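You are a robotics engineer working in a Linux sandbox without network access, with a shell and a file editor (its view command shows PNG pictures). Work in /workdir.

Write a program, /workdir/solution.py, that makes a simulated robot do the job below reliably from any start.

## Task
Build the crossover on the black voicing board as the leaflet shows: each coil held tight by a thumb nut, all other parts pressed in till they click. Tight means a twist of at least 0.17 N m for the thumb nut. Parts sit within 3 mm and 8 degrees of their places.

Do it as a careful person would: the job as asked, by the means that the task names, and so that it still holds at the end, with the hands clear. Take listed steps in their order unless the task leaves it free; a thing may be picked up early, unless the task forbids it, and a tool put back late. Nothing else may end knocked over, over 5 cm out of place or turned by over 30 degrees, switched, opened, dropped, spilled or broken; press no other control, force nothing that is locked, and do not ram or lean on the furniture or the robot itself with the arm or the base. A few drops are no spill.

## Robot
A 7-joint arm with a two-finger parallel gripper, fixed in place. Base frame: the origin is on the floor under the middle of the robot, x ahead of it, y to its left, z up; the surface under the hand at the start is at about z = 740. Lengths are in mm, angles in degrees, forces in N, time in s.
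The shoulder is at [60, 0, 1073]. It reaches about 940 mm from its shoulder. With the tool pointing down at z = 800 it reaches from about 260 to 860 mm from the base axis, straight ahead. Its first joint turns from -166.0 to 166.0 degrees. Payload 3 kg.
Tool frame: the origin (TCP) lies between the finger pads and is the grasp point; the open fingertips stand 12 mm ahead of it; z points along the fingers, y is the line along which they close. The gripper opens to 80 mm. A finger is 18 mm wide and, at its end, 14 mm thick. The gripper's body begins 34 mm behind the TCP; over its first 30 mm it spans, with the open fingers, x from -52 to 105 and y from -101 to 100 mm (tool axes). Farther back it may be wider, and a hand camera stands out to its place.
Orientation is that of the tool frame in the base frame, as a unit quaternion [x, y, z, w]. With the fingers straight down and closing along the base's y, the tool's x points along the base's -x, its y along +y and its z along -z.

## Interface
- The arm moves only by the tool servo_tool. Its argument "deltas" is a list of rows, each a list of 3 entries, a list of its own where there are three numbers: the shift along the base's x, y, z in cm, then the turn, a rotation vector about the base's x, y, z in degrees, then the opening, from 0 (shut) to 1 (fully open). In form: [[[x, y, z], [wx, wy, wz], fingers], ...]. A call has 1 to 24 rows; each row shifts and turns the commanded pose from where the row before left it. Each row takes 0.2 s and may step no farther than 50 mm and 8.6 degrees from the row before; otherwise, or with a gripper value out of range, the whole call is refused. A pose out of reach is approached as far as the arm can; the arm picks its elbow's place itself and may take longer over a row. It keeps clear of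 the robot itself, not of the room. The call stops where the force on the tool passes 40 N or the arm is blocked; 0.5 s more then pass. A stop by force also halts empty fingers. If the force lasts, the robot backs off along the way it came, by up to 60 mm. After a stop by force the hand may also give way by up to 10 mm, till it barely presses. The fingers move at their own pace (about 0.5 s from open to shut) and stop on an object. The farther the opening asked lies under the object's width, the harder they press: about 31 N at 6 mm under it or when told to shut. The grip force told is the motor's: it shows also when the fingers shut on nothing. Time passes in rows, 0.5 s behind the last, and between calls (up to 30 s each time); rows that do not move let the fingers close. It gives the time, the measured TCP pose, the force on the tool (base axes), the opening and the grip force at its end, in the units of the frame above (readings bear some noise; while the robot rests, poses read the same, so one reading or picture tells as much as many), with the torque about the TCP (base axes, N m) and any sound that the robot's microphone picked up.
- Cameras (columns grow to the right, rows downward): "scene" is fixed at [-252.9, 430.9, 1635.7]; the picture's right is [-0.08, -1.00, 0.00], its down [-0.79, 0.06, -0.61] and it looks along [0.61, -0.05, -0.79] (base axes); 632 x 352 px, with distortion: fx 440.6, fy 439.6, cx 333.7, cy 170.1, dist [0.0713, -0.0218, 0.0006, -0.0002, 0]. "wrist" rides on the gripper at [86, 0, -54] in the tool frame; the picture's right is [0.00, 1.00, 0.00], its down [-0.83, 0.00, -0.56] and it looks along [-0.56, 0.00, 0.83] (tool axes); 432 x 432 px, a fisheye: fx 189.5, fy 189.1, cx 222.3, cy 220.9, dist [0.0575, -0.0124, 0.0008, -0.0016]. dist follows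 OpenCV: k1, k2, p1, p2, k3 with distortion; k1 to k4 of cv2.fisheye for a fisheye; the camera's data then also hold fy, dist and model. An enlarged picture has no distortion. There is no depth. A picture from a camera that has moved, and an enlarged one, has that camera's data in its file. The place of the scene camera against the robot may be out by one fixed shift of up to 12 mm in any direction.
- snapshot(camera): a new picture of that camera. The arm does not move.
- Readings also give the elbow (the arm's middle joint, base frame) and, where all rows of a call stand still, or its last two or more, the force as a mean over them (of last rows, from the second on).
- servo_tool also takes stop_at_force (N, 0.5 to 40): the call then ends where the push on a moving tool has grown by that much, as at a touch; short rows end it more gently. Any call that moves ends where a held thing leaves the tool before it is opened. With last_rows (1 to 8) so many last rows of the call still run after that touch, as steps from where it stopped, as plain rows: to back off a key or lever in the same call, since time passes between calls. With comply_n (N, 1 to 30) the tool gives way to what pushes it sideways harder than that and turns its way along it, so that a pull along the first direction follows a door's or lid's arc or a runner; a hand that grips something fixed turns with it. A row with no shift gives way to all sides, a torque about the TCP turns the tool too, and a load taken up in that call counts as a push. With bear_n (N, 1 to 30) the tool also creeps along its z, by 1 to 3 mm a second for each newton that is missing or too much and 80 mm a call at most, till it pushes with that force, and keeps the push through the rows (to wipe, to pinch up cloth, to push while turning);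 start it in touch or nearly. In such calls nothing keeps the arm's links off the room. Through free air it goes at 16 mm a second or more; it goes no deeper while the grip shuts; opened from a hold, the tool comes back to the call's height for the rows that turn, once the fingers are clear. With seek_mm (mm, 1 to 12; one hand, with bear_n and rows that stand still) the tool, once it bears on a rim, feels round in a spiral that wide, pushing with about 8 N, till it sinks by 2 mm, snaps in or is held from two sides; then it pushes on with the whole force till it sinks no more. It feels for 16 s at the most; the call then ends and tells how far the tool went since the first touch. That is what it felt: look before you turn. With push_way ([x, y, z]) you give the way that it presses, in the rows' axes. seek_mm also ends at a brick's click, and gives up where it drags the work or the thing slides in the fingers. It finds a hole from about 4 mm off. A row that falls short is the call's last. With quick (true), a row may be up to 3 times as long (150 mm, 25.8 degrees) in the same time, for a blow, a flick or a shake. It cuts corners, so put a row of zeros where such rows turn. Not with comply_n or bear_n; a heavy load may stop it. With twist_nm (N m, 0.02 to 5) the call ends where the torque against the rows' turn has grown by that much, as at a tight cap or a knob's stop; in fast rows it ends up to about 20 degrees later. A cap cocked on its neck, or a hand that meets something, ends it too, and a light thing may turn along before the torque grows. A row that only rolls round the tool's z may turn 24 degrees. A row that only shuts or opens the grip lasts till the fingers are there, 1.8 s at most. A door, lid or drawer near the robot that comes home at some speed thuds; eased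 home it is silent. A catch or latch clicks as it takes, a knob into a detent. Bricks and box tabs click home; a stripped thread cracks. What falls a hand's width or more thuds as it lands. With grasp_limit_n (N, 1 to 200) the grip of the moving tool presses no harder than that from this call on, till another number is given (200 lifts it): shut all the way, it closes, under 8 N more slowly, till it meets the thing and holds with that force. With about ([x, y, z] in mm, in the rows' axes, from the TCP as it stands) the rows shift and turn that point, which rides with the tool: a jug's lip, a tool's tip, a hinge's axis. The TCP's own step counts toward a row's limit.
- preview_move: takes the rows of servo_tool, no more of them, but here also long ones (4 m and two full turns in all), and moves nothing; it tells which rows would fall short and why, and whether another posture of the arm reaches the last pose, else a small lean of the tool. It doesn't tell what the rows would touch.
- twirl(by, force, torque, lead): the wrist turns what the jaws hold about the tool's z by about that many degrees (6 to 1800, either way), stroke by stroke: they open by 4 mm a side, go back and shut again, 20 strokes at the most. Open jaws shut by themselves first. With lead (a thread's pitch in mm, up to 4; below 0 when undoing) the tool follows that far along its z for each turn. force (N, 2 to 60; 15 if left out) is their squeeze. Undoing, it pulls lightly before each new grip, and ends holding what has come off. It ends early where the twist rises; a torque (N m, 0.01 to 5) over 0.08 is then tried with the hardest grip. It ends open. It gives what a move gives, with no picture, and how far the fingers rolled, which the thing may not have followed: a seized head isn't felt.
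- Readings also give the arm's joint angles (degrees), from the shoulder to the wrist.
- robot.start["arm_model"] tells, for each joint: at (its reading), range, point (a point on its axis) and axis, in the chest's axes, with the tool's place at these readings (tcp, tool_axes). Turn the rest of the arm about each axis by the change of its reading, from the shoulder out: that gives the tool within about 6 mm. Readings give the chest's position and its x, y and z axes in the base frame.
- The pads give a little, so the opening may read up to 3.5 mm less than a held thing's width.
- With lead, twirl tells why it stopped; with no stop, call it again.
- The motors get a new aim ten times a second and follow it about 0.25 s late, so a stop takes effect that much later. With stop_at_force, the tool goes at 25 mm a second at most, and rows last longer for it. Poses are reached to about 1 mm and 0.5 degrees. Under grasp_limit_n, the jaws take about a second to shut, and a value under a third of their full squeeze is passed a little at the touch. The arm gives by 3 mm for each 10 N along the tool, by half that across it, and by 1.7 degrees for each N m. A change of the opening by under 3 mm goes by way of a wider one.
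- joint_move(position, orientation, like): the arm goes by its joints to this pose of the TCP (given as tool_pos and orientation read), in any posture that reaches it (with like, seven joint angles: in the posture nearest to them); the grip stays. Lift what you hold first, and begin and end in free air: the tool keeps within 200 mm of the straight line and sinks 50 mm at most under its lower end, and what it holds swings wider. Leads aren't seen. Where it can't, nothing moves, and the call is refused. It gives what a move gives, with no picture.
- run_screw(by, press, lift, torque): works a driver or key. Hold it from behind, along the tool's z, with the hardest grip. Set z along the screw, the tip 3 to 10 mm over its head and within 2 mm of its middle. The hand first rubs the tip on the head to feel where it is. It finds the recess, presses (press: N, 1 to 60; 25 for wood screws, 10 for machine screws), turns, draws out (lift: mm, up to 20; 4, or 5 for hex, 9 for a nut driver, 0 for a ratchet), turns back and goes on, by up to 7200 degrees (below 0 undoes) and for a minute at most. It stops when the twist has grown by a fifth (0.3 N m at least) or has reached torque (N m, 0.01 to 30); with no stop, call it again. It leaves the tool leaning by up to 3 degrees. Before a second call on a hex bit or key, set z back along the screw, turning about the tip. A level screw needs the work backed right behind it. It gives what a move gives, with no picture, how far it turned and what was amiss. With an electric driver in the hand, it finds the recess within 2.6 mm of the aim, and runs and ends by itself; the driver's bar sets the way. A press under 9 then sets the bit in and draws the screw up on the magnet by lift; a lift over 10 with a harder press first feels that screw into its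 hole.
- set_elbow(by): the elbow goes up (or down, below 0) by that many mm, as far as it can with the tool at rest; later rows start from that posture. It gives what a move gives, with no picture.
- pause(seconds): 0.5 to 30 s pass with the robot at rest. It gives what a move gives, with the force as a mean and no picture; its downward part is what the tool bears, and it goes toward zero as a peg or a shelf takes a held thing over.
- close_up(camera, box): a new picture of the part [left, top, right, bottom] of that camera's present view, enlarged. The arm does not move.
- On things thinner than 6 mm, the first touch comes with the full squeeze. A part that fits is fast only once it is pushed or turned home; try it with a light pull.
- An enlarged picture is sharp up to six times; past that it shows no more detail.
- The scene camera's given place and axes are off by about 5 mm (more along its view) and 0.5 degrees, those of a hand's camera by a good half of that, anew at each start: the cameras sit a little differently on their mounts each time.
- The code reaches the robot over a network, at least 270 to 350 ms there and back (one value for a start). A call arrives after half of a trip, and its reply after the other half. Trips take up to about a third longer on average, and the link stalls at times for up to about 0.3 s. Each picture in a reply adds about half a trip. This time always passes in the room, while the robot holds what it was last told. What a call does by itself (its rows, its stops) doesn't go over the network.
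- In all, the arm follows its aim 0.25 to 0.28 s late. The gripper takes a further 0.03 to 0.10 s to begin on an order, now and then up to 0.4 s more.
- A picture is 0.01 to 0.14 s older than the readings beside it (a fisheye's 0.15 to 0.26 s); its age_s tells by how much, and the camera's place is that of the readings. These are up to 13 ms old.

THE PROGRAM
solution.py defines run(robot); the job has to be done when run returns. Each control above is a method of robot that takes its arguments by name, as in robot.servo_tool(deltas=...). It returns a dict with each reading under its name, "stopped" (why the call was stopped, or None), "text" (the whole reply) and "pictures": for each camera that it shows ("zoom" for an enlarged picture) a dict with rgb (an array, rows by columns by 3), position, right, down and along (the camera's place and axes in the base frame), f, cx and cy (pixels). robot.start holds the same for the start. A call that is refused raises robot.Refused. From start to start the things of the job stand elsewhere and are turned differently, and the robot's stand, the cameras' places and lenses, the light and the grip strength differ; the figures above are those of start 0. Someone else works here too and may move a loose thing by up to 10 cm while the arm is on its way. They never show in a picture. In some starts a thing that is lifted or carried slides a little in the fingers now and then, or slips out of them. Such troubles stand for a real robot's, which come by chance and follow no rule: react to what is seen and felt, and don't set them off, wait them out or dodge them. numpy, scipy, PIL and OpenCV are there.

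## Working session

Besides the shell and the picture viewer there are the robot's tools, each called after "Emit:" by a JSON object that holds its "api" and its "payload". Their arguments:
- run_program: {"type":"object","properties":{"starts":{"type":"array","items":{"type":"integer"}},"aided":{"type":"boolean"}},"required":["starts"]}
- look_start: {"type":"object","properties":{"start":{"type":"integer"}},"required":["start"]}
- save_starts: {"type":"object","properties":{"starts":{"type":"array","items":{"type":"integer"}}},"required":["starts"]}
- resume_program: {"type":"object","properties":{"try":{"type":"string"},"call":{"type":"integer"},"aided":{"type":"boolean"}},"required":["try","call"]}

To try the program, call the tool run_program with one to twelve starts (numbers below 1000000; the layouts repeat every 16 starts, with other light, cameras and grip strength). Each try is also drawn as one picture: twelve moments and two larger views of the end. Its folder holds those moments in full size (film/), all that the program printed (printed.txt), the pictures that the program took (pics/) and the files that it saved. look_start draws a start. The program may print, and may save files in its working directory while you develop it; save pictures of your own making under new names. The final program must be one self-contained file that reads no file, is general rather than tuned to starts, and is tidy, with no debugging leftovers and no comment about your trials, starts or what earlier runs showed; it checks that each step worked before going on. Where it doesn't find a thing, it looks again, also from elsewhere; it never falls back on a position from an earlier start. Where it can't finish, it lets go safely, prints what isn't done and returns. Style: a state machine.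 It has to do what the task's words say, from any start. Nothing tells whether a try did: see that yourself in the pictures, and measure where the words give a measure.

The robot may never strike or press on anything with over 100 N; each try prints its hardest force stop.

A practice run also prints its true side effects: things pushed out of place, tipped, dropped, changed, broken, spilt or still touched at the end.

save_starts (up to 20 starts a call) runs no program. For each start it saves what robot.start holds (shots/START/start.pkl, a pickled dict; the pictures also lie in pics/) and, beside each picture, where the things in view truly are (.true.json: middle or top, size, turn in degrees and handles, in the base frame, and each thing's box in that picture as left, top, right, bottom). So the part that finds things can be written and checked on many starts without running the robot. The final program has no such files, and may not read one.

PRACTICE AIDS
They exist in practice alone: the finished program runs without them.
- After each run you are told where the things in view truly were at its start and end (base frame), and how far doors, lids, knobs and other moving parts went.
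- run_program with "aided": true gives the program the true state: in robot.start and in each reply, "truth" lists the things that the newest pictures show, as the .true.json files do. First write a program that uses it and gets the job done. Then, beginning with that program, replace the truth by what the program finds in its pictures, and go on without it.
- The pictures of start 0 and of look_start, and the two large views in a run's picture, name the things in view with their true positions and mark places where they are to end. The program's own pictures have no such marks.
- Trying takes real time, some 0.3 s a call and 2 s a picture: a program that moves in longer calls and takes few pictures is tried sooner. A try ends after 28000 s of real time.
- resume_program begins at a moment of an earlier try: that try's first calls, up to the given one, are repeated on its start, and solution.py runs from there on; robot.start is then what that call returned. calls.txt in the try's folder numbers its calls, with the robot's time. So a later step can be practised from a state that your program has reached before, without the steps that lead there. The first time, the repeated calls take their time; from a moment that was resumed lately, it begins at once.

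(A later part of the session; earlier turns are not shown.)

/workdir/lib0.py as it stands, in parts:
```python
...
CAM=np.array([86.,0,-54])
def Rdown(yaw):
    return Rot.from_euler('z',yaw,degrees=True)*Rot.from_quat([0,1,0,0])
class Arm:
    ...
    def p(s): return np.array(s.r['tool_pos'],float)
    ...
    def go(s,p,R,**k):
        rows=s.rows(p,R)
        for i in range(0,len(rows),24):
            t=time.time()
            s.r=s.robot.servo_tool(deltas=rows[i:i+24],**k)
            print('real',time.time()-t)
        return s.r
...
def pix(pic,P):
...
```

Emit:
{"api": "run_program", "payload": {"starts": [0]}}

```text
start 0: the program crashed; ended at 2 s after 1 calls; force stops 0; side effects: none; picture: runs/004_start0/film.png
truly, at the start (base frame, mm): cream coil middle [199.0, 693.0, 753.0], turned -158.0 degrees; orange coil middle [273.0, 619.0, 751.0], turned 54.0 degrees; grey coil middle [147.0, 461.0, 749.0], turned 80.0 degrees; white resistor middle [200.0, 312.0, 746.0], turned -156.0 degrees; green resistor middle [363.0, 559.0, 746.0], turned -51.0 degrees; white resistor middle [411.0, 119.0, 746.0], turned 105.0 degrees; terminal block middle [623.0, 78.0, 752.0], turned -47.0 degrees; terminal block middle [451.0, 222.0, 752.0], turned 121.0 degrees; terminal block middle [498.0, 83.0, 752.0], turned -162.0 degrees; thumb nut middle [177.0, 517.0, 747.0], turned 141.0 degrees; thumb nut middle [117.0, 363.0, 747.0], turned 30.0 degrees; thumb nut middle [101.0, 516.0, 747.0], turned 5.0 degrees; red capacitor middle [585.0, 263.0, 767.0], turned -45.0 degrees; blue capacitor middle [635.0, 214.0, 764.0], turned -45.0 degrees; yellow capacitor middle [596.0, 177.0, 762.0], turned -45.0 degrees; round capacitor middle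 [547.0, 227.0, 770.0], turned -45.0 degrees
truly, at the end (base frame, mm): cream coil middle [199.0, 693.0, 753.0], turned -158.0 degrees; orange coil middle [273.0, 619.0, 751.0], turned 54.0 degrees; grey coil middle [147.0, 461.0, 749.0], turned 80.0 degrees; white resistor middle [200.0, 312.0, 746.0], turned -156.0 degrees; green resistor middle [363.0, 559.0, 746.0], turned -51.0 degrees; white resistor middle [411.0, 119.0, 746.0], turned 105.0 degrees; terminal block middle [623.0, 78.0, 752.0], turned -47.0 degrees; terminal block middle [451.0, 222.0, 752.0], turned 121.0 degrees; terminal block middle [498.0, 83.0, 752.0], turned -162.0 degrees; thumb nut middle [177.0, 517.0, 747.0], turned 141.0 degrees; thumb nut middle [117.0, 363.0, 747.0], turned 30.0 degrees; thumb nut middle [101.0, 516.0, 747.0], turned 5.0 degrees; red capacitor middle [585.0, 263.0, 767.0], turned -45.0 degrees; blue capacitor middle [635.0, 214.0, 764.0], turned -45.0 degrees; yellow capacitor middle [596.0, 177.0, 762.0], turned -45.0 degrees; round capacitor middle [547.0, 227.0, 770.0], turned -45.0 degrees
real 1.1166706085205078
time_s: 2.1
tool_pos: [330.3, 398.6, 1002.0]
orientation: [-0.383, 0.924, 0.001, 0.0]
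contact_force: [0.4, 0.0, 0.3]
ft_torque: [0.04, 0.01, 0.03]
gripper_width: 80.0
grasp_force: 0.0
joint angles: [46.4, -6.2, 9.4, 136.7, 1.5, 49.4, 9.7]
elbow: [84.9, 42.8, 1395.4]
joints allow a turn about the tool's z of: [110.0, -220.0]
chest position: [0.0, 0.1, 1073.1]
chest axes: [[1.0, 0.0001, 0.0], [-0.0001, 1.0, 0.0], [0.0, 0.0, 1.0]]
Traceback (most recent call last):
  File "solution.py", line 39, in run
    print(r['text']); print(r.keys(), r['pictures'].keys(), type(r['pictures']), type(r['pictures']['wrist']))
                                                                                      ~~~~~~~~~~~~~^^^^^^^^^
KeyError: 'wrist'
```

```bash
cd /workdir; cat lib0.py > solution.py; cat >> solution.py <<'E'
import sys
def run(robot):
    sys.stdout=open('log.txt','w',buffering=1)
    a=Arm(robot)
    r=a.go([330,400,1000],Rdown(45))
    print(r.keys(), r['pictures'].keys())
    print(robot.pause(seconds=1)['tool_pos'])
    R=Rdown(45)*Rot.from_euler('y',15,degrees=True)
    r=a.go([370,440,960],R)
    print(r['text'][:100])
    t=time.time()
    r=robot.snapshot(camera='wrist'); print(time.time()-t, r.keys(), r['text'])
    for b in ([116,116,316,316],[140,140,240,240],[200,140,300,240],[140,200,240,300],[200,200,300,300],[0,0,432,432],[0,150,130,280]):
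        t=time.time()
        r=robot.close_up(camera='wrist',box=b)
        print(time.time()-t,r['text'],r.keys()); print({k:{a:(v if a!='rgb' else v.shape) for a,v in p.items()} for k,p in r['pictures'].items()})
E
```

```text
(no output)
```

Emit:
{"api": "run_program", "payload": {"starts": [0], "aided": true}}

```text
start 0: the program ran to its end; ended at 9 s after 11 calls; force stops 0; side effects: none; picture: runs/005_start0/film.png
truly, at the start (base frame, mm): cream coil middle [199.0, 693.0, 753.0], turned -158.0 degrees; orange coil middle [273.0, 619.0, 751.0], turned 54.0 degrees; grey coil middle [147.0, 461.0, 749.0], turned 80.0 degrees; white resistor middle [200.0, 312.0, 746.0], turned -156.0 degrees; green resistor middle [363.0, 559.0, 746.0], turned -51.0 degrees; white resistor middle [411.0, 119.0, 746.0], turned 105.0 degrees; terminal block middle [623.0, 78.0, 752.0], turned -47.0 degrees; terminal block middle [451.0, 222.0, 752.0], turned 121.0 degrees; terminal block middle [498.0, 83.0, 752.0], turned -162.0 degrees; thumb nut middle [177.0, 517.0, 747.0], turned 141.0 degrees; thumb nut middle [117.0, 363.0, 747.0], turned 30.0 degrees; thumb nut middle [101.0, 516.0, 747.0], turned 5.0 degrees; red capacitor middle [585.0, 263.0, 767.0], turned -45.0 degrees; blue capacitor middle [635.0, 214.0, 764.0], turned -45.0 degrees; yellow capacitor middle [596.0, 177.0, 762.0], turned -45.0 degrees; round capacitor middle [547.0, 227.0, 770.0], turned -45.0 degrees
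truly, at the end (base frame, mm): cream coil middle [199.0, 693.0, 753.0], turned -158.0 degrees; orange coil middle [273.0, 619.0, 751.0], turned 54.0 degrees; grey coil middle [147.0, 461.0, 749.0], turned 80.0 degrees; white resistor middle [200.0, 312.0, 746.0], turned -156.0 degrees; green resistor middle [363.0, 559.0, 746.0], turned -51.0 degrees; white resistor middle [411.0, 119.0, 746.0], turned 105.0 degrees; terminal block middle [623.0, 78.0, 752.0], turned -47.0 degrees; terminal block middle [451.0, 222.0, 752.0], turned 121.0 degrees; terminal block middle [498.0, 83.0, 752.0], turned -162.0 degrees; thumb nut middle [177.0, 517.0, 747.0], turned 141.0 degrees; thumb nut middle [117.0, 363.0, 747.0], turned 30.0 degrees; thumb nut middle [101.0, 516.0, 747.0], turned 5.0 degrees; red capacitor middle [585.0, 263.0, 767.0], turned -45.0 degrees; blue capacitor middle [635.0, 214.0, 764.0], turned -45.0 degrees; yellow capacitor middle [596.0, 177.0, 762.0], turned -45.0 degrees; round capacitor middle [547.0, 227.0, 770.0], turned -45.0 degrees
```

```bash
cd /workdir; d=$(ls -d runs/* | tail -1); ls $d; cat $d/log.txt; cat > mont.py <<'E'
import cv2,sys,numpy as np
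def mont(ims,cols,out,scale=1):
    ims=[cv2.imread(x) if isinstance(x,str) else x for x in ims]
    if scale!=1: ims=[cv2.resize(i,None,fx=scale,fy=scale,interpolation=cv2.INTER_AREA if scale<1 else cv2.INTER_CUBIC) for i in ims]
    h=max(i.shape[0] for i in ims); w=max(i.shape[1] for i in ims)
    rows=(len(ims)+cols-1)//cols
    M=np.zeros((h*rows,w*cols,3),np.uint8)
    for k,i in enumerate(ims):
        if i.ndim==2: i=np.dstack([i]*3)
        M[k//cols*h:k//cols*h+i.shape[0],k%cols*w:k%cols*w+i.shape[1]]=i
    cv2.imwrite(out,M)
if __name__=='__main__':
    mont(sys.argv[3:],int(sys.argv[1]),'/workdir/tmp/a.png',float(sys.argv[2]))
E
python3 mont.py 3 1 $(ls $d/pics/*.png | tail -n +3)
```

```text
calls.txt
film
film.png
log.txt
pics
printed.txt
solution.py
real 1.0475022792816162
dict_keys(['stopped', 'text', 'time_s', 'tool_pos', 'orientation', 'contact_force', 'ft_torque', 'gripper_width', 'grasp_force', 'joint angles', 'elbow', "joints allow a turn about the tool's z of", 'chest position', 'chest axes', 'truth', 'pictures']) dict_keys([])
[330.5, 398.5, 1001.7]
real 0.7298767566680908
time_s: 5.1
tool_pos: [368.4, 441.6, 961.0]
orientation: [-0.38, 0.916, -0.049, -0.12]
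contact_force
1.8785076141357422 dict_keys(['stopped', 'text', 'taken', 'truth', 'pictures']) taken
1.1947555541992188 1.78 times; it has an f, cx and cy of its own dict_keys(['stopped', 'text', '1.78 times; it has an f, cx and cy of its own', 'truth', 'pictures'])
{'zoom': {'position': array([ 319.2,  391.8, 1035.2]), 'right': array([-0.707 ,  0.7072,  0.0022]), 'down': array([0.6669, 0.6657, 0.335 ]), 'along': array([ 0.2355,  0.2383, -0.9422]), 'f': 338.0, 'cx': 232.2, 'cy': 228.5, 'age_s': 0.189, 'rgb': (432, 432, 3)}}
1.1331169605255127 3.90 times; it has an f, cx and cy of its own dict_keys(['stopped', 'text', '3.90 times; it has an f, cx and cy of its own', 'truth', 'pictures'])
{'zoom': {'position': array([ 319.2,  391.8, 1035.2]), 'right': array([-0.707 ,  0.7072,  0.0022]), 'down': array([0.6668, 0.6657, 0.3351]), 'along': array([ 0.2355,  0.2383, -0.9422]), 'f': 738.3, 'cx': 358.5, 'cy': 352.7, 'age_s': 0.186, 'rgb': (432, 432, 3)}}
1.210798978805542 3.92 times; it has an f, cx and cy of its own dict_keys(['stopped', 'text', '3.92 times; it has an f, cx and cy of its own', 'truth', 'pictures'])
{'zoom': {'position': array([ 319.2,  391.8, 1035.2]), 'right': array([-0.707 ,  0.7072,  0.0022]), 'down': array([0.6668, 0.6657, 0.335 ]), 'along': array([ 0.2355,  0.2383, -0.9422]), 'f': 743.2, 'cx': 92.9, 'cy': 352.6, 'age_s': 0.209, 'rgb': (432, 432, 3)}}
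1.1160485744476318 3.91 times; it has an f, cx and cy of its own dict_keys(['stopped', 'text', '3.91 times; it has an f, cx and cy of its own', 'truth', 'pictures'])
{'zoom': {'position': array([ 319.2,  391.8, 1035.2]), 'right': array([-0.707 ,  0.7072,  0.0022]), 'down': array([0.6669, 0.6657, 0.335 ]), 'along': array([ 0.2355,  0.2382, -0.9422]), 'f': 740.7, 'cx': 358.5, 'cy': 86.5, 'age_s': 0.196, 'rgb': (432, 432, 3)}}
1.1213445663452148 3.94 times; it has an f, cx and cy of its own dict_keys(['stopped', 'text', '3.94 times; it has an f, cx and cy of its own', 'truth', 'pictures'])
{'zoom': {'position': array([ 319.2,  391.8, 1035.2]), 'right': array([-0.707 ,  0.7072,  0.0022]), 'down': array([0.6668, 0.6657, 0.335 ]), 'along': array([ 0.2355,  0.2383, -0.9422]), 'f': 745.7, 'cx': 92.9, 'cy': 86.6, 'age_s': 0.196, 'rgb': (432, 432, 3)}}
1.206479787826538 0.53 times; it has an f, cx and cy of its own dict_keys(['stopped', 'text', '0.53 times; it has an f, cx and cy of its own', 'truth', 'pictures'])
{'zoom': {'position': array([ 319.2,  391.8, 1035.2]), 'right': array([-0.707 ,  0.7072,  0.0022]), 'down': array([0.6669, 0.6657, 0.335 ]), 'along': array([ 0.2355,  0.2383, -0.9422]), 'f': 100.7, 'cx': 215.8, 'cy': 215.8, 'age_s': 0.186, 'rgb': (432, 432, 3)}}
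1.1875767707824707 0.53 times; it has an f, cx and cy of its own dict_keys(['stopped', 'text', '0.53 times; it has an f, cx and cy of its own', 'truth', 'pictures'])
{'zoom': {'position': array([ 319.2,  391.8, 1035.2]), 'right': array([-0.707 ,  0.7072,  0.0022]), 'down': array([0.6669, 0.6657, 0.335 ]), 'along': array([ 0.2355,  0.2383, -0.9422]), 'f': 100.7, 'cx': 215.8, 'cy': 215.8, 'age_s': 0.18, 'rgb': (432, 432, 3)}}
```

View /workdir/tmp/a.png

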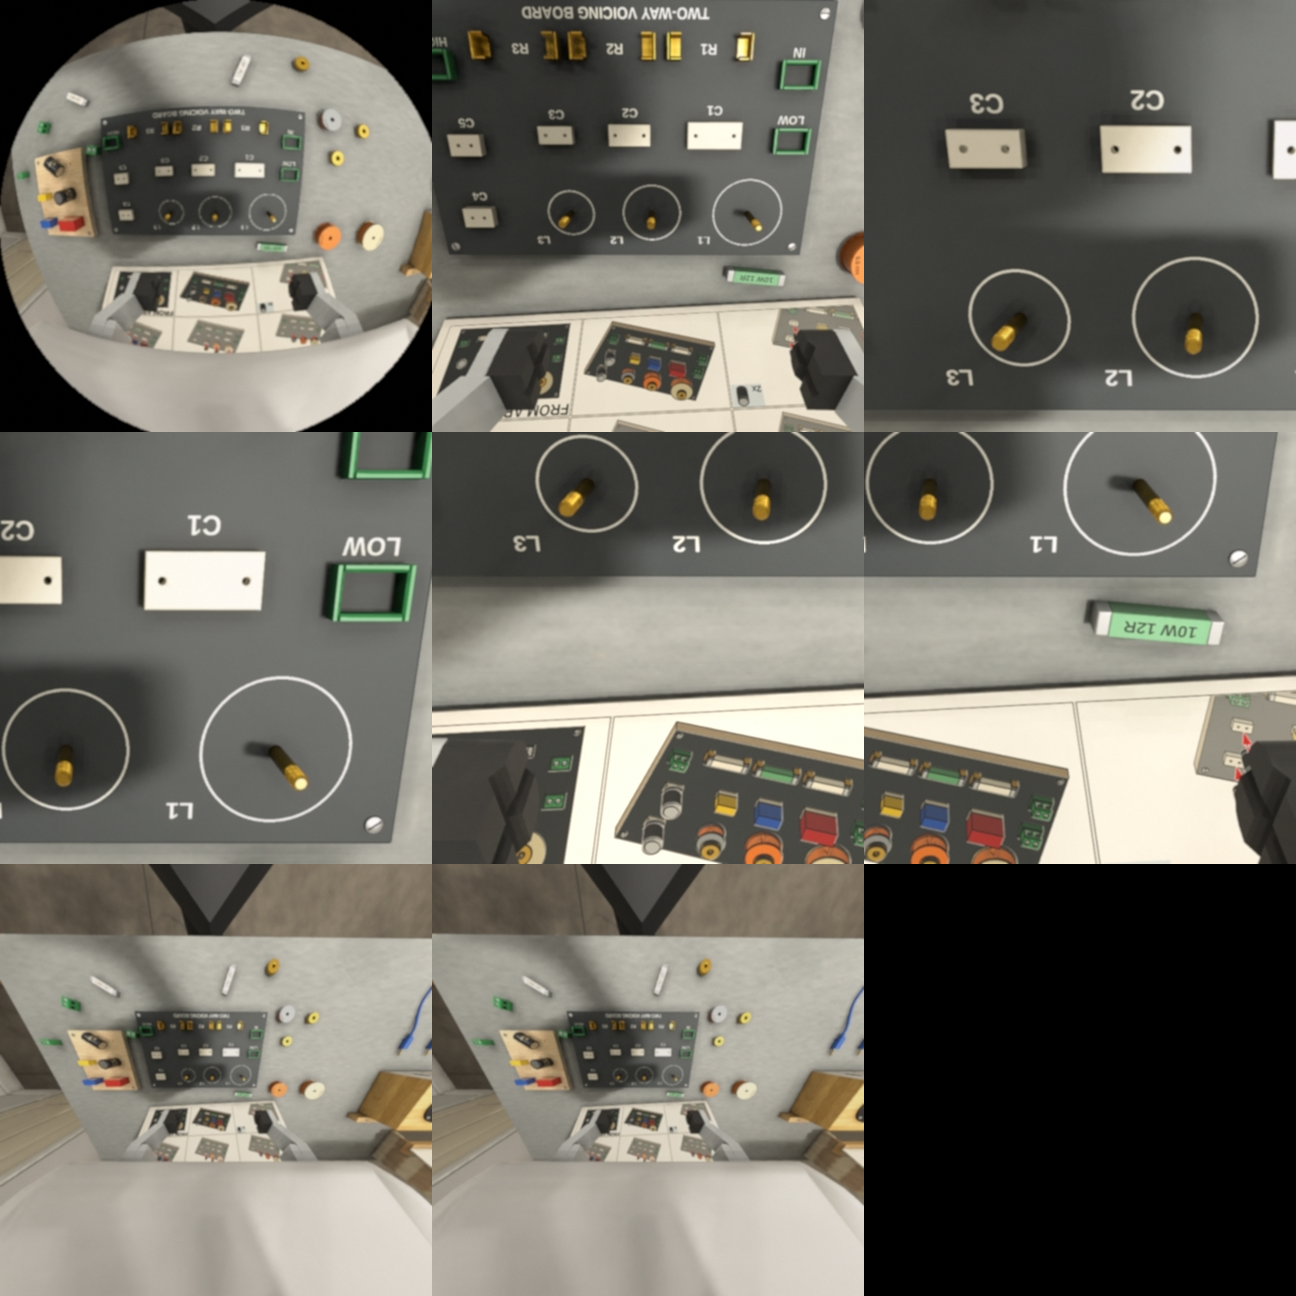

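```bash
cd /workdir; cat >> lib0.py <<'E'
ALONG=np.array([-0.5623,0,0.8269]); DOWN=np.array([-0.8269,0,-0.5623]); RIGHT=np.array([0,1.,0])
INTR=dict(f=189.5,fy=189.1,cx=222.3,cy=220.9,dist=[0.0575,-0.0124,0.0008,-0.0016],model='fisheye')
def wcam(a):
    R=a.R
    return dict(INTR,position=a.p+R.apply(CAM),right=R.apply(RIGHT),down=R.apply(DOWN),along=R.apply(ALONG))
def zoom(a,P,half):
    c=pix(wcam(a),P)
    return a.robot.close_up(camera='wrist',box=[float(c[0]-half),float(c[1]-half),float(c[0]+half),float(c[1]+half)])['pictures']['zoom']
def aim(a,P,yaw,tilt,dist):
    R=Rdown(yaw)*Rot.from_euler('y',tilt,degrees=True)
    p=np.array(P,float)-R.apply(ALONG)*dist-R.apply(CAM)
    a.go(p,R); a.r=a.robot.pause(seconds=0.5)
E
cat lib0.py > solution.py; cat >> solution.py <<'E'
import sys
def run(robot):
    sys.stdout=open('log.txt','w',buffering=1)
    a=Arm(robot)
    a.go([330,400,1000],Rdown(45))
    R=Rdown(45)*Rot.from_euler('y',-5,degrees=True)
    a.go([390,440,980],R); a.r=robot.pause(seconds=0.5)
    robot.snapshot(camera='wrist')
    for y in (130,190):
        for x in (120,185,250):
            robot.close_up(camera='wrist',box=[x,y,x+75,y+75])
    a.go([330,400,1000],Rdown(45))
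    for P,yaw in (([498,83,752],0),([498,83,752],-60),([540,190,765],0),([585,240,765],45),([177,517,747],90),([200,312,746],45),([147,461,749],90)):
        aim(a,P,yaw,0,190)
        zoom(a,P,36)
E
```

```text
(no output)
```

Emit:
{"api": "run_program", "payload": {"starts": [0], "aided": true}}

```text
start 0: the program ran to its end; ended at 41 s after 32 calls; force stops 0; side effects: none; picture: runs/006_start0/film.png
truly, at the start (base frame, mm): cream coil middle [199.0, 693.0, 753.0], turned -158.0 degrees; orange coil middle [273.0, 619.0, 751.0], turned 54.0 degrees; grey coil middle [147.0, 461.0, 749.0], turned 80.0 degrees; white resistor middle [200.0, 312.0, 746.0], turned -156.0 degrees; green resistor middle [363.0, 559.0, 746.0], turned -51.0 degrees; white resistor middle [411.0, 119.0, 746.0], turned 105.0 degrees; terminal block middle [623.0, 78.0, 752.0], turned -47.0 degrees; terminal block middle [451.0, 222.0, 752.0], turned 121.0 degrees; terminal block middle [498.0, 83.0, 752.0], turned -162.0 degrees; thumb nut middle [177.0, 517.0, 747.0], turned 141.0 degrees; thumb nut middle [117.0, 363.0, 747.0], turned 30.0 degrees; thumb nut middle [101.0, 516.0, 747.0], turned 5.0 degrees; red capacitor middle [585.0, 263.0, 767.0], turned -45.0 degrees; blue capacitor middle [635.0, 214.0, 764.0], turned -45.0 degrees; yellow capacitor middle [596.0, 177.0, 762.0], turned -45.0 degrees; round capacitor middle [547.0, 227.0, 770.0], turned -45.0 degrees
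truly, at the end (base frame, mm): cream coil middle [199.0, 693.0, 753.0], turned -158.0 degrees; orange coil middle [273.0, 619.0, 751.0], turned 54.0 degrees; grey coil middle [147.0, 461.0, 749.0], turned 80.0 degrees; white resistor middle [200.0, 312.0, 746.0], turned -156.0 degrees; green resistor middle [363.0, 559.0, 746.0], turned -51.0 degrees; terminal block middle [451.0, 222.0, 752.0], turned 121.0 degrees; thumb nut middle [177.0, 517.0, 747.0], turned 141.0 degrees; thumb nut middle [117.0, 363.0, 747.0], turned 30.0 degrees; thumb nut middle [101.0, 516.0, 747.0], turned 5.0 degrees; red capacitor middle [585.0, 263.0, 767.0], turned -45.0 degrees; blue capacitor middle [635.0, 214.0, 764.0], turned -45.0 degrees; round capacitor middle [547.0, 227.0, 770.0], turned -45.0 degrees; blue plug middle [-54.0, 759.0, 746.0], turned -45.0 degrees; leaflet middle [525.0, 586.0, 873.0], turned -41.0 degrees; blue test lead middle [-158.0, 712.0, 743.0]
```

```bash
cd /workdir; d=$(ls -d runs/* | tail -1); python3 -c "
from mont import *
import glob
f=sorted(glob.glob('$d/pics/*.png'))[2:]
ims=[cv2.imread(x)[::-1,::-1] for x in f]
mont(ims[1:7][::-1],3,'tmp/a.png'); mont([ims[0]]+ims[7:],4,'tmp/b.png',0.8)
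"
```

```text
(no output)
```

View /workdir/tmp/a.png

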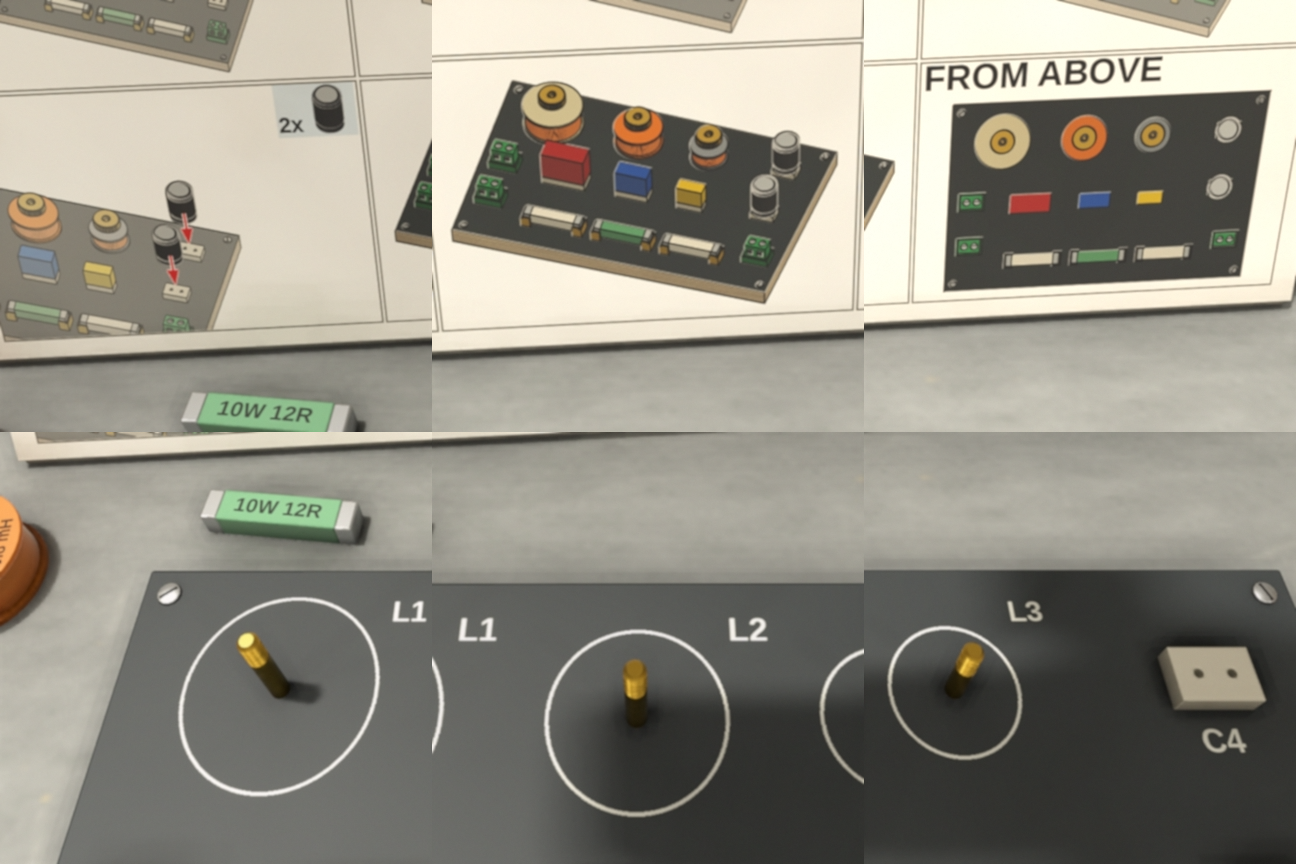

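View /workdir/tmp/b.png

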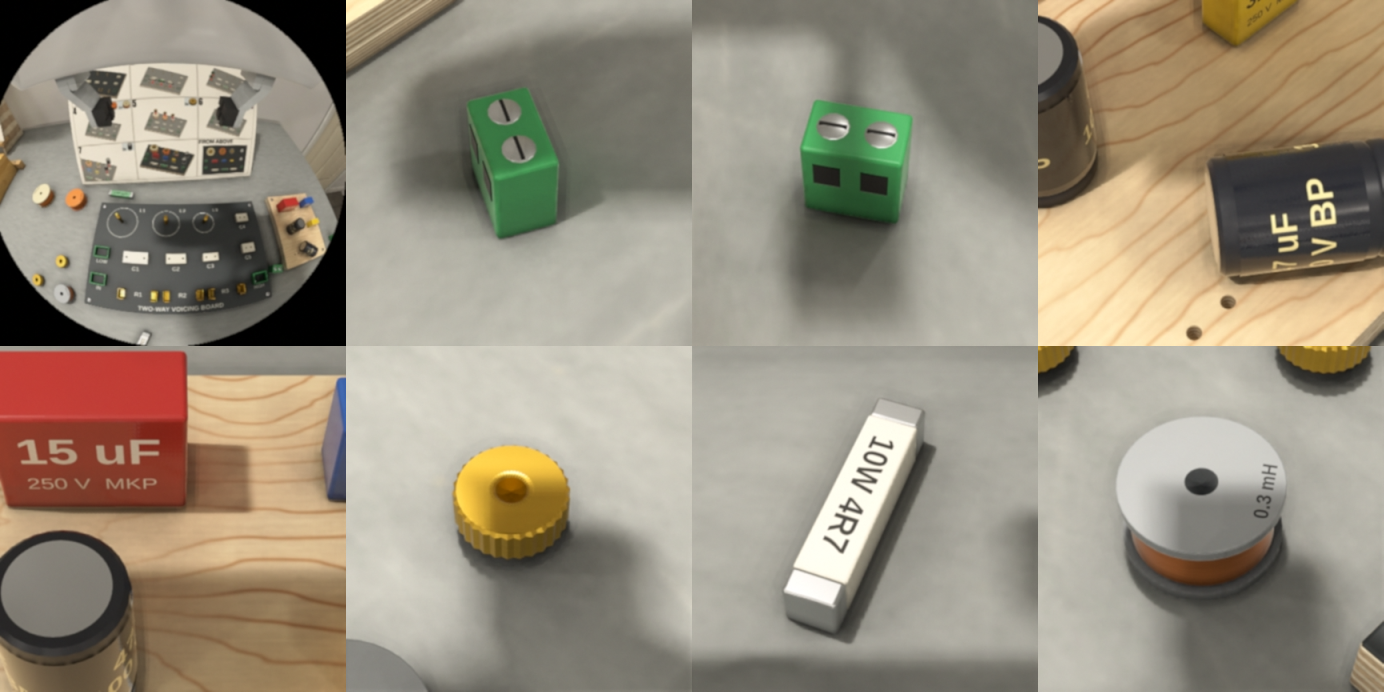

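```bash
cd /workdir; cat lib0.py > solution.py; cat >> solution.py <<'E'
import sys,pickle
def run(robot):
    sys.stdout=open('log.txt','w',buffering=1)
    a=Arm(robot)
    data=[]
    def shot(P,half):
        c=pix(wcam(a),P)
        r=robot.close_up(camera='wrist',box=[float(c[0]-half),float(c[1]-half),float(c[0]+half),float(c[1]+half)])
        data.append(dict(pic=r['pictures']['zoom'],r={k:v for k,v in a.r.items() if k not in('pictures','truth')},truth=r.get('truth')))
    a.go([330,370,1000],Rdown(45))
    B=np.array([365,385,752.])
    for yaw,tilt,dist in ((45,20,300),(45,0,300),(-10,10,300),(-55,20,320),(20,30,250),(100,10,300),(150,20,320),(200,20,320),(225,0,330),(135,25,260),(45,15,400)):
        aim(a,B,yaw,tilt,dist)
        print(a.r['tool_pos'],a.r['joint angles'])
        shot(B,110*300/dist)
        if tilt>=20:
            for u in (-90,0,90):
                shot(B+u*np.array([.707,-.707,0]),50*300/dist)
    aim(a,B,45,30,230)
    for u in (-110,-37,37,110):
        for v in (-45,45):
            shot(B+u*np.array([.707,-.707,0])+v*np.array([.707,.707,0]),42)
    pickle.dump(data,open('data.pkl','wb'))
E
```

```text
(no output)
```

Emit:
{"api": "run_program", "payload": {"starts": [0], "aided": true}}

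```text
start 0: the program ran to its end; ended at 67 s after 62 calls; force stops 0; side effects: none; picture: runs/007_start0/film.png
truly, at the start (base frame, mm): cream coil middle [199.0, 693.0, 753.0], turned -158.0 degrees; orange coil middle [273.0, 619.0, 751.0], turned 54.0 degrees; grey coil middle [147.0, 461.0, 749.0], turned 80.0 degrees; white resistor middle [200.0, 312.0, 746.0], turned -156.0 degrees; green resistor middle [363.0, 559.0, 746.0], turned -51.0 degrees; white resistor middle [411.0, 119.0, 746.0], turned 105.0 degrees; terminal block middle [623.0, 78.0, 752.0], turned -47.0 degrees; terminal block middle [451.0, 222.0, 752.0], turned 121.0 degrees; terminal block middle [498.0, 83.0, 752.0], turned -162.0 degrees; thumb nut middle [177.0, 517.0, 747.0], turned 141.0 degrees; thumb nut middle [117.0, 363.0, 747.0], turned 30.0 degrees; thumb nut middle [101.0, 516.0, 747.0], turned 5.0 degrees; red capacitor middle [585.0, 263.0, 767.0], turned -45.0 degrees; blue capacitor middle [635.0, 214.0, 764.0], turned -45.0 degrees; yellow capacitor middle [596.0, 177.0, 762.0], turned -45.0 degrees; round capacitor middle [547.0, 227.0, 770.0], turned -45.0 degrees
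truly, at the end (base frame, mm): cream coil middle [199.0, 693.0, 753.0], turned -158.0 degrees; orange coil middle [273.0, 619.0, 751.0], turned 54.0 degrees; grey coil middle [147.0, 461.0, 749.0], turned 80.0 degrees; white resistor middle [200.0, 312.0, 746.0], turned -156.0 degrees; green resistor middle [363.0, 559.0, 746.0], turned -51.0 degrees; white resistor middle [411.0, 119.0, 746.0], turned 105.0 degrees; terminal block middle [623.0, 78.0, 752.0], turned -47.0 degrees; terminal block middle [451.0, 222.0, 752.0], turned 121.0 degrees; terminal block middle [498.0, 83.0, 752.0], turned -162.0 degrees; thumb nut middle [177.0, 517.0, 747.0], turned 141.0 degrees; thumb nut middle [117.0, 363.0, 747.0], turned 30.0 degrees; thumb nut middle [101.0, 516.0, 747.0], turned 5.0 degrees; red capacitor middle [585.0, 263.0, 767.0], turned -45.0 degrees; blue capacitor middle [635.0, 214.0, 764.0], turned -45.0 degrees; yellow capacitor middle [596.0, 177.0, 762.0], turned -45.0 degrees; round capacitor middle [547.0, 227.0, 770.0], turned -45.0 degrees
```

```bash
cd /workdir; d=$(ls -d runs/* | tail -1); grep -v real $d/log.txt; python3 -c "
from mont import *
import pickle
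D=pickle.load(open('$d/data.pkl','rb'))
print(len(D))
seen={}
for x in D:
    t=x['truth']
    for th in (t['things'] if isinstance(t,dict) else t):
        seen[(th['name'],tuple(th.get('centre',th.get('top',[]))))]=th
for k,v in seen.items():
    if not any(w in k[0] for w in ('coil','nut','resis','termi','red','blue','yellow')): print(v)
mont([x['pic']['rgb'][:,:,::-1] for x in D],8,'tmp/a.png',0.4)
"
```

```text
[355.2, 376.0, 961.7] [45.1, 7.2, 6.1, 123.9, 1.6, 68.8, 5.3]
[307.8, 327.7, 946.6] [45.7, -11.8, 7.4, 152.5, 2.5, 39.3, 6.5]
[317.9, 394.0, 957.1] [43.3, -1.4, 11.0, 137.8, 12.5, 48.7, 55.3]
[356.6, 399.6, 982.0] [39.9, -3.0, 9.1, 137.9, 29.1, 43.7, 83.2]
[391.7, 393.8, 912.3] [39.4, 21.8, 6.6, 111.6, 10.7, 74.4, 20.4]
[372.7, 338.1, 956.4] [37.6, -2.1, 11.8, 138.2, -9.2, 50.6, -44.1]
[379.3, 375.4, 981.5] [39.9, -2.7, 14.6, 137.0, -27.0, 46.6, -76.6]
[379.6, 391.4, 983.8] [41.4, -5.7, 9.9, 144.7, -21.6, 25.5, -130.3]
[437.1, 456.3, 970.6] [40.9, 14.1, 9.9, 115.9, -3.1, 50.1, -172.4]
[354.5, 394.8, 924.2] [55.6, 7.3, 4.3, 132.7, -32.4, 51.5, -52.1]
[321.6, 341.1, 1055.2] [55.9, -10.5, -4.1, 130.5, 1.4, 74.6, 6.4]
37
{'name': 'round capacitor', 'centre': [547.0, 227.0, 770.0], 'size': [25.0, 25.0, 45.0], 'yaw': -45.0, 'tilt': 0, 'foot_top_z': [748.0, 793.0]}
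```

View /workdir/tmp/a.png

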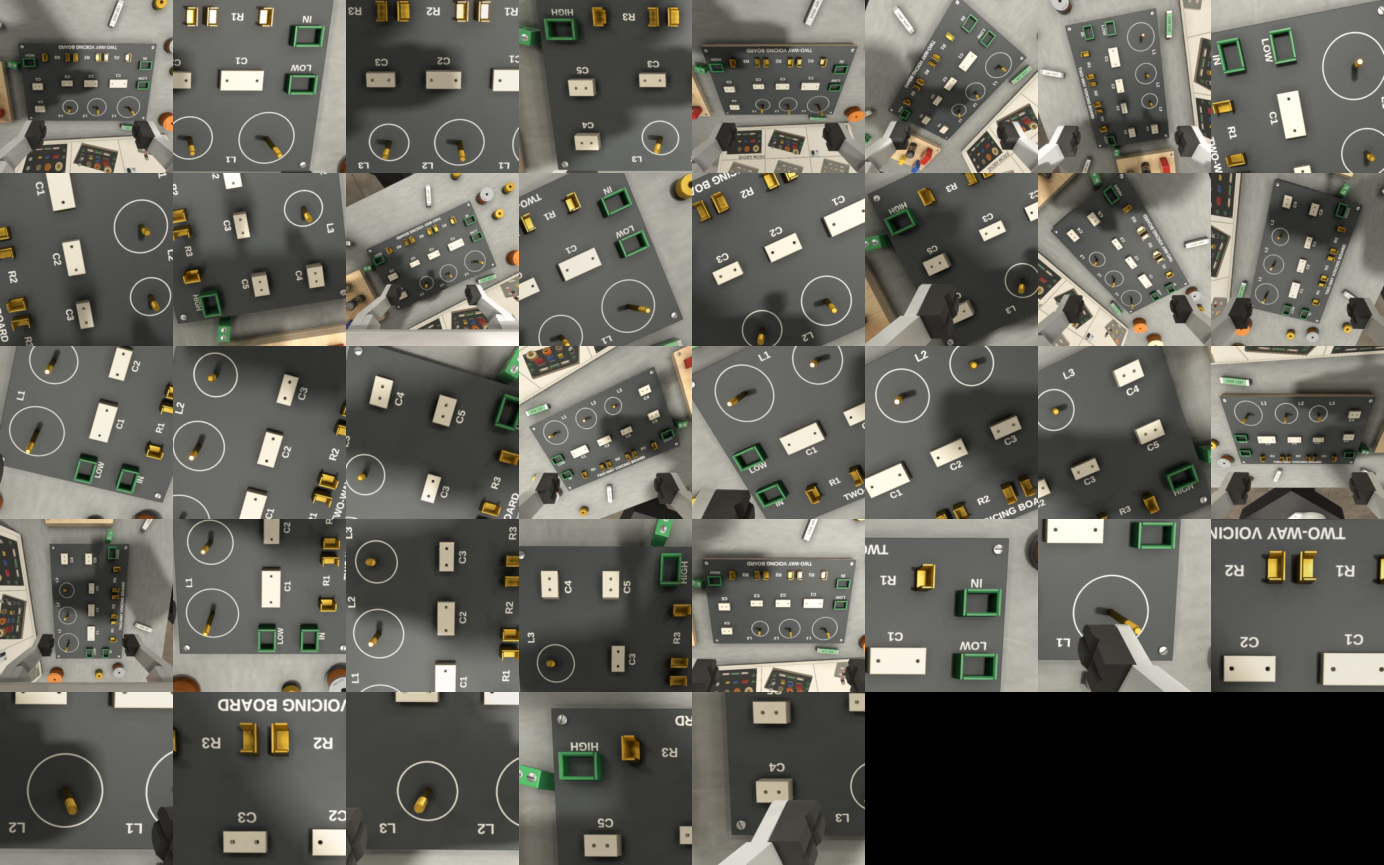

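```bash
cd /workdir; cat > dev.py <<'E'
import numpy as np, cv2, pickle, json, glob
from scipy.spatial.transform import Rotation as Rot
from mont import mont
def project(pic,P):
    d=np.asarray(P,float)-pic['position']
    x,y,z=d@pic['right'],d@pic['down'],d@pic['along']
    m=pic.get('model')
    if m=='fisheye':
        r=np.hypot(x,y)+1e-9; th=np.arctan2(r,z); k=pic['dist']
        s=th*(1+k[0]*th**2+k[1]*th**4+k[2]*th**6+k[3]*th**8)/r
        u,v=x*s,y*s
    else:
        u,v=x/z,y/z
        if m=='radial':
            k=pic['dist']; r2=u*u+v*v; g=1+k[0]*r2+k[1]*r2**2
            u,v=u*g+2*k[2]*u*v+k[3]*(r2+2*u*u), v*g+k[2]*(r2+2*v*v)+2*k[3]*u*v
    return np.stack([pic['cx']+pic['f']*u,pic['cy']+pic.get('fy',pic['f'])*v],-1)
def rectify(pic,c,yaw,w,h,res):
    u=(np.arange(int(w/res))+.5)*res-w/2; v=h/2-(np.arange(int(h/res))+.5)*res
    U,V=np.meshgrid(u,v); a=np.radians(yaw)
    P=np.stack([c[0]+U*np.cos(a)-V*np.sin(a),c[1]+U*np.sin(a)+V*np.cos(a),np.full(U.shape,c[2])],-1)
    q=project(pic,P).astype(np.float32)
    return cv2.remap(pic['rgb'],q[...,0],q[...,1],cv2.INTER_CUBIC)
def loadpic(f):
    j=json.load(open(f[:-4]+'.json')); p={k:(np.array(v) if isinstance(v,list) else v) for k,v in j.items()}
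    p['rgb']=cv2.imread(f)[:,:,::-1].copy(); return p
E
python3 -c "
from dev import *
D=pickle.load(open('runs/007_start0/data.pkl','rb'))
im=rectify(D[10]['pic'],[362,388,752],-45,340,220,0.25)[:,:,::-1].copy()
for x in range(-160,161,20):
    X=int((x+170)*4); cv2.line(im,(X,0),(X,12),(0,0,255)); cv2.putText(im,str(x),(X-12,26),0,0.4,(0,0,255))
    for y in range(-100,101,20):
        Y=int((110-y)*4); cv2.circle(im,(X,Y),1,(0,0,255),-1); cv2.putText(im,str(y),(2,Y+4),0,0.4,(0,0,255))
cv2.imwrite('tmp/a.png',im)
"
```

```text
(no output)
```

View /workdir/tmp/a.png

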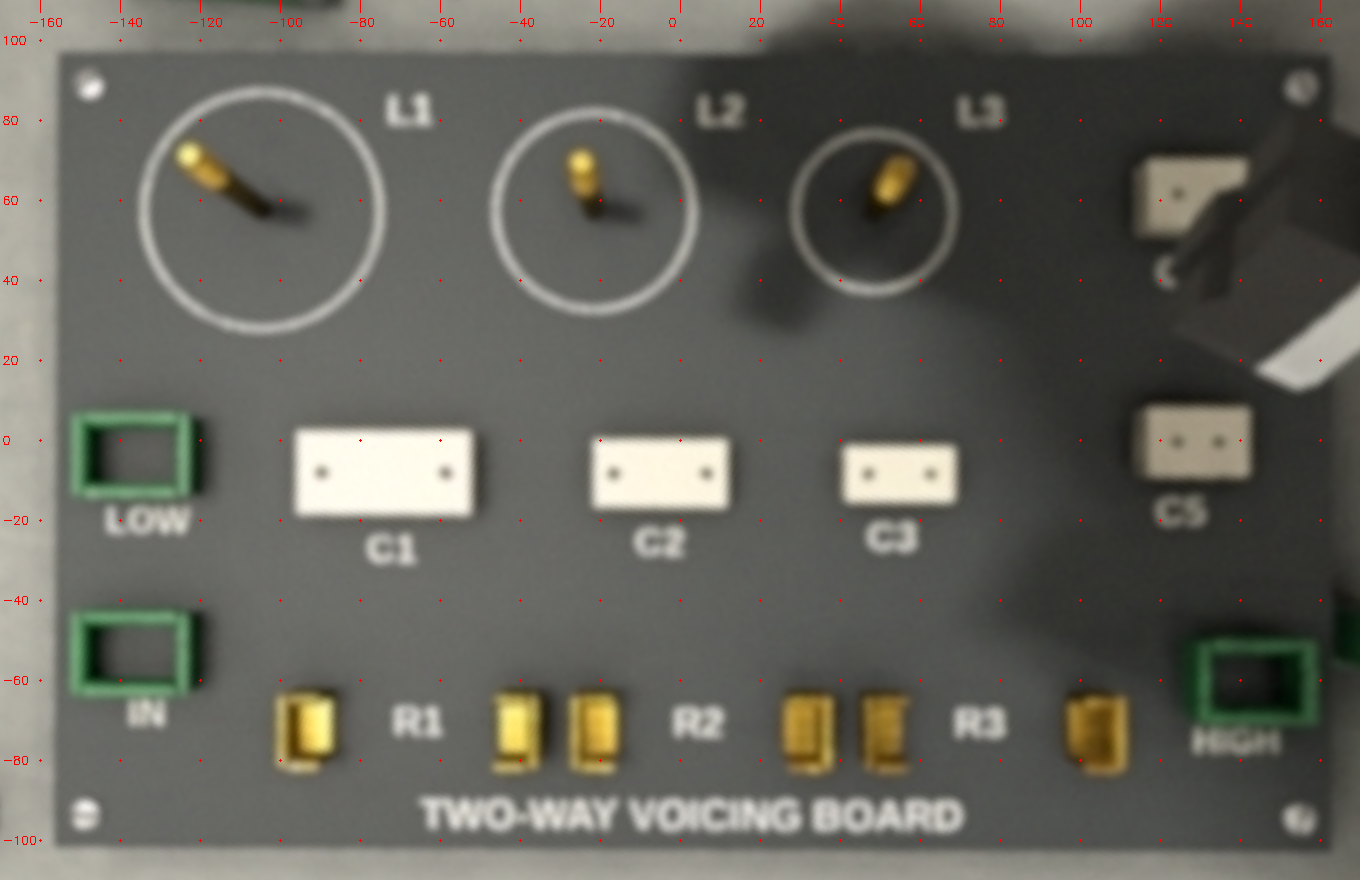

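```bash
cd /workdir; cat > ba.py <<'E'
from dev import *
from scipy.optimize import least_squares
import sys
D=pickle.load(open('runs/007_start0/data.pkl','rb'))
pics=[d['pic'] for d in D]
for p in pics: p['g']=cv2.GaussianBlur(p['rgb'].astype(np.float32).mean(2),(0,0),0.7)
def cal(pic,c,extra=None):
    A=np.array([pic['right'],pic['down'],pic['along']])
    u,s,v=np.linalg.svd(A); A=u@v
    pos=pic['position']+c[:3]@A
    A2=Rot.from_rotvec(c[3:6]/100).as_matrix().T@A
    if extra is not None:
        pos=pos+extra[:3]
        A2=Rot.from_rotvec(extra[3:6]/100).as_matrix().T@A2
    return dict(position=pos,right=A2[0],down=A2[1],along=A2[2],f=pic['f']*(1+c[6]/100),cx=pic['cx']+c[7],cy=pic['cy']+c[8])
def world(b,P):
    R=Rot.from_euler('zxy',[b[3],b[4],b[5]],degrees=True)
    return R.apply(P)+b[:3]
def samp(g,q):
    q=q.astype(np.float32); return cv2.remap(g,q[...,0],q[...,1],cv2.INTER_LINEAR,borderMode=cv2.BORDER_CONSTANT,borderValue=np.nan)
rings=np.array([[-108,60,30],[-24,60,25],[46,60,20.]])
holes=np.array([[-89,-6,8],[-59,-6,8],[-19,-6,8],[3,-6,8],[42.5,-6,8],[57.5,-6,8],[117,62,8],[127,62,8],[117,2,8],[127,2,8.]])
b=np.array([362.3,384.1,752,-45.2,0,0]); c=np.zeros(9); ex=np.zeros((len(pics),6)); half=np.array([-160,160,-100,100.])
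ang=np.linspace(0,2*np.pi,40,endpoint=False)
def pts(rings,half):
    P=[];N=[];kind=[]
    for r in rings:
        n=np.c_[np.cos(ang),np.sin(ang),0*ang]; P.append(n*r[2]+[r[0],r[1],0]);N.append(n);kind+= [0]*len(ang)
    t=np.linspace(-.9,.9,20)
    for k in range(2):
        P.append(np.c_[0*t+half[k],t*100,0*t]);N.append(np.tile([2*k-1,0,0],(20,1)))
        P.append(np.c_[t*160,0*t+half[2+k],0*t]);N.append(np.tile([0,2*k-1,0],(20,1)));kind+=[1]*40
    return np.vstack(P),np.vstack(N).astype(float),np.array(kind)
def observe(rng):
    obs=[]
    P,N,kind=pts(rings,half)
    for i,p in enumerate(pics):
        cam=cal(p,c,ex[i]); s=np.arange(-rng,rng+.01,0.2)
        Q=project(cam,world(b,(P[:,None]+N[:,None]*s[None,:,None]).reshape(-1,3))).reshape(len(P),len(s),2)
        pr=np.log(samp(p['g'],Q)+10); ok=np.isfinite(pr).all(1); pr=np.nan_to_num(pr)
        from scipy.ndimage import gaussian_filter1d as gf
        resp=np.where(kind[:,None]==0,-gf(np.exp(pr),3,order=2,mode='nearest')/np.exp(pr).mean(1,keepdims=True)*4,gf(np.exp(pr),2,order=1,mode='nearest')/np.exp(pr).mean(1,keepdims=True))
        j=resp[:,1:-1].argmax(1)+1; k=np.arange(len(P)); a0,a1,a2=resp[k,j-1],resp[k,j],resp[k,j+1]
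        ok&=(a1>0.025)&(a1>=a0)&(a1>=a2); off=s[j]+0.2*0.5*(a0-a2)/(a0-2*a1+a2-1e-12)
        q=project(cam,world(b,P+N*off[:,None]))
        T=np.cross(N,[0,0,1]); t=project(cam,world(b,P+N*off[:,None]+T*.1))-q; n=np.c_[-t[:,1],t[:,0]]; n/=np.linalg.norm(n,axis=1)[:,None]
        hq=[];hi=[]
        for h,H in enumerate(holes):
            g=np.arange(-rng,rng+.01,.1); U,V=np.meshgrid(g,g)
            Q=project(cam,world(b,np.c_[U.ravel()+H[0],V.ravel()+H[1],0*U.ravel()+H[2]])).reshape(len(g),len(g),2)
            pa=samp(p['g'],Q)
            if not np.isfinite(pa).all(): continue
            dog=cv2.GaussianBlur(pa,(0,0),16)-cv2.GaussianBlur(pa,(0,0),8)
            ring=np.ones_like(dog); m=min(8,len(g)//4); dog[:m]=dog[-m:]=dog[:,:m]=dog[:,-m:]=-9
            y,x=np.unravel_index(dog.argmax(),dog.shape)
            if dog[y,x]<3 or np.median(pa)<90 or min(x,y)<=m or max(x,y)>=len(g)-m-1: continue
            hq.append(Q[y,x]);hi.append(h)
        obs.append((np.where(ok)[0],q[ok],n[ok],np.array(hi,int),np.array(hq).reshape(-1,2)))
    return obs
def unpack(x):
    return x[:6],x[6:15],x[15:24].reshape(3,3),x[24:54].reshape(10,3),np.array([-x[54],x[54],-x[55],x[55]])
def res(x,obs,ex,split=False):
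    b,c,rings,holes,half=unpack(x); P,N,kind=pts(rings,half); W=world(b,P); H=world(b,holes); out=[]
    for i,(k,q,n,hi,hq) in enumerate(obs):
        cam=cal(pics[i],c,ex[i]); sc=np.linalg.norm(cam['position']-b[:3])/cam['f']
        out.append(np.r_[((project(cam,W[k])-q)*n).sum(1),2*(project(cam,H[hi])-hq).ravel()]*sc)
    return out if split else np.concatenate(out+[c[6:]*float(sys.argv[1])])
for rng in (5,4,3,3):
    obs=observe(rng)
    x=np.r_[b,c,rings.ravel(),holes.ravel(),half[1],half[3]]
    s=least_squares(res,x,args=(obs,ex),loss='cauchy',f_scale=0.5 if rng>3 else 0.2,max_nfev=12)
    b,c,rings,holes,half=unpack(s.x)
    print(rng,np.median(abs(s.fun)),len(s.fun))
np.set_printoptions(precision=2,suppress=True,linewidth=150)
print(b,c,rings,holes,half,sep='\n')
print(np.array([np.median(abs(r)) for r in res(s.x,obs,ex,True)]))
pickle.dump((b,c),open('tmp/ba.pkl','wb'))
E
time python3 ba.py 0.01
```

```text
5 0.1733353411584821 2996
4 0.07585542820174819 3382
3 0.07111149637399333 3299
3 0.07075241588508435 3293
[360.94 381.88 757.96 -44.85   0.01   0.01]
[-2.77 -2.42 -6.27 -0.18  0.48 -0.53 -0.52 -0.41 -0.3 ]
[[-108.83   60.23   29.77]
 [ -25.12   60.24   24.75]
 [  45.35   60.24   19.71]]
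[[-90.65  -6.12   7.95]
 [-60.51  -6.11   7.95]
 [-19.45  -6.12   7.99]
 [  3.15  -6.11   7.92]
 [ 42.66  -6.11   8.01]
 [ 57.72  -6.1    8.03]
 [117.49  62.21   8.33]
 [127.52  62.2    8.45]
 [117.53   1.9    8.25]
 [127.56   1.89   8.28]]
[-160.63  160.63 -100.26  100.26]
[0.1  0.17 0.07 0.03 0.17 0.1  0.08 0.03 0.1  0.12 0.15 0.04 0.15 0.05 0.13 0.07 0.04 0.03 0.09 0.1  0.06 0.08 0.03 0.09 0.09 0.04 0.03 0.02 0.06
 0.15 0.07 0.22 0.02 0.21 0.11 0.11 0.13]
real	0m18.995s
user	0m21.153s
sys	0m0.331s
```

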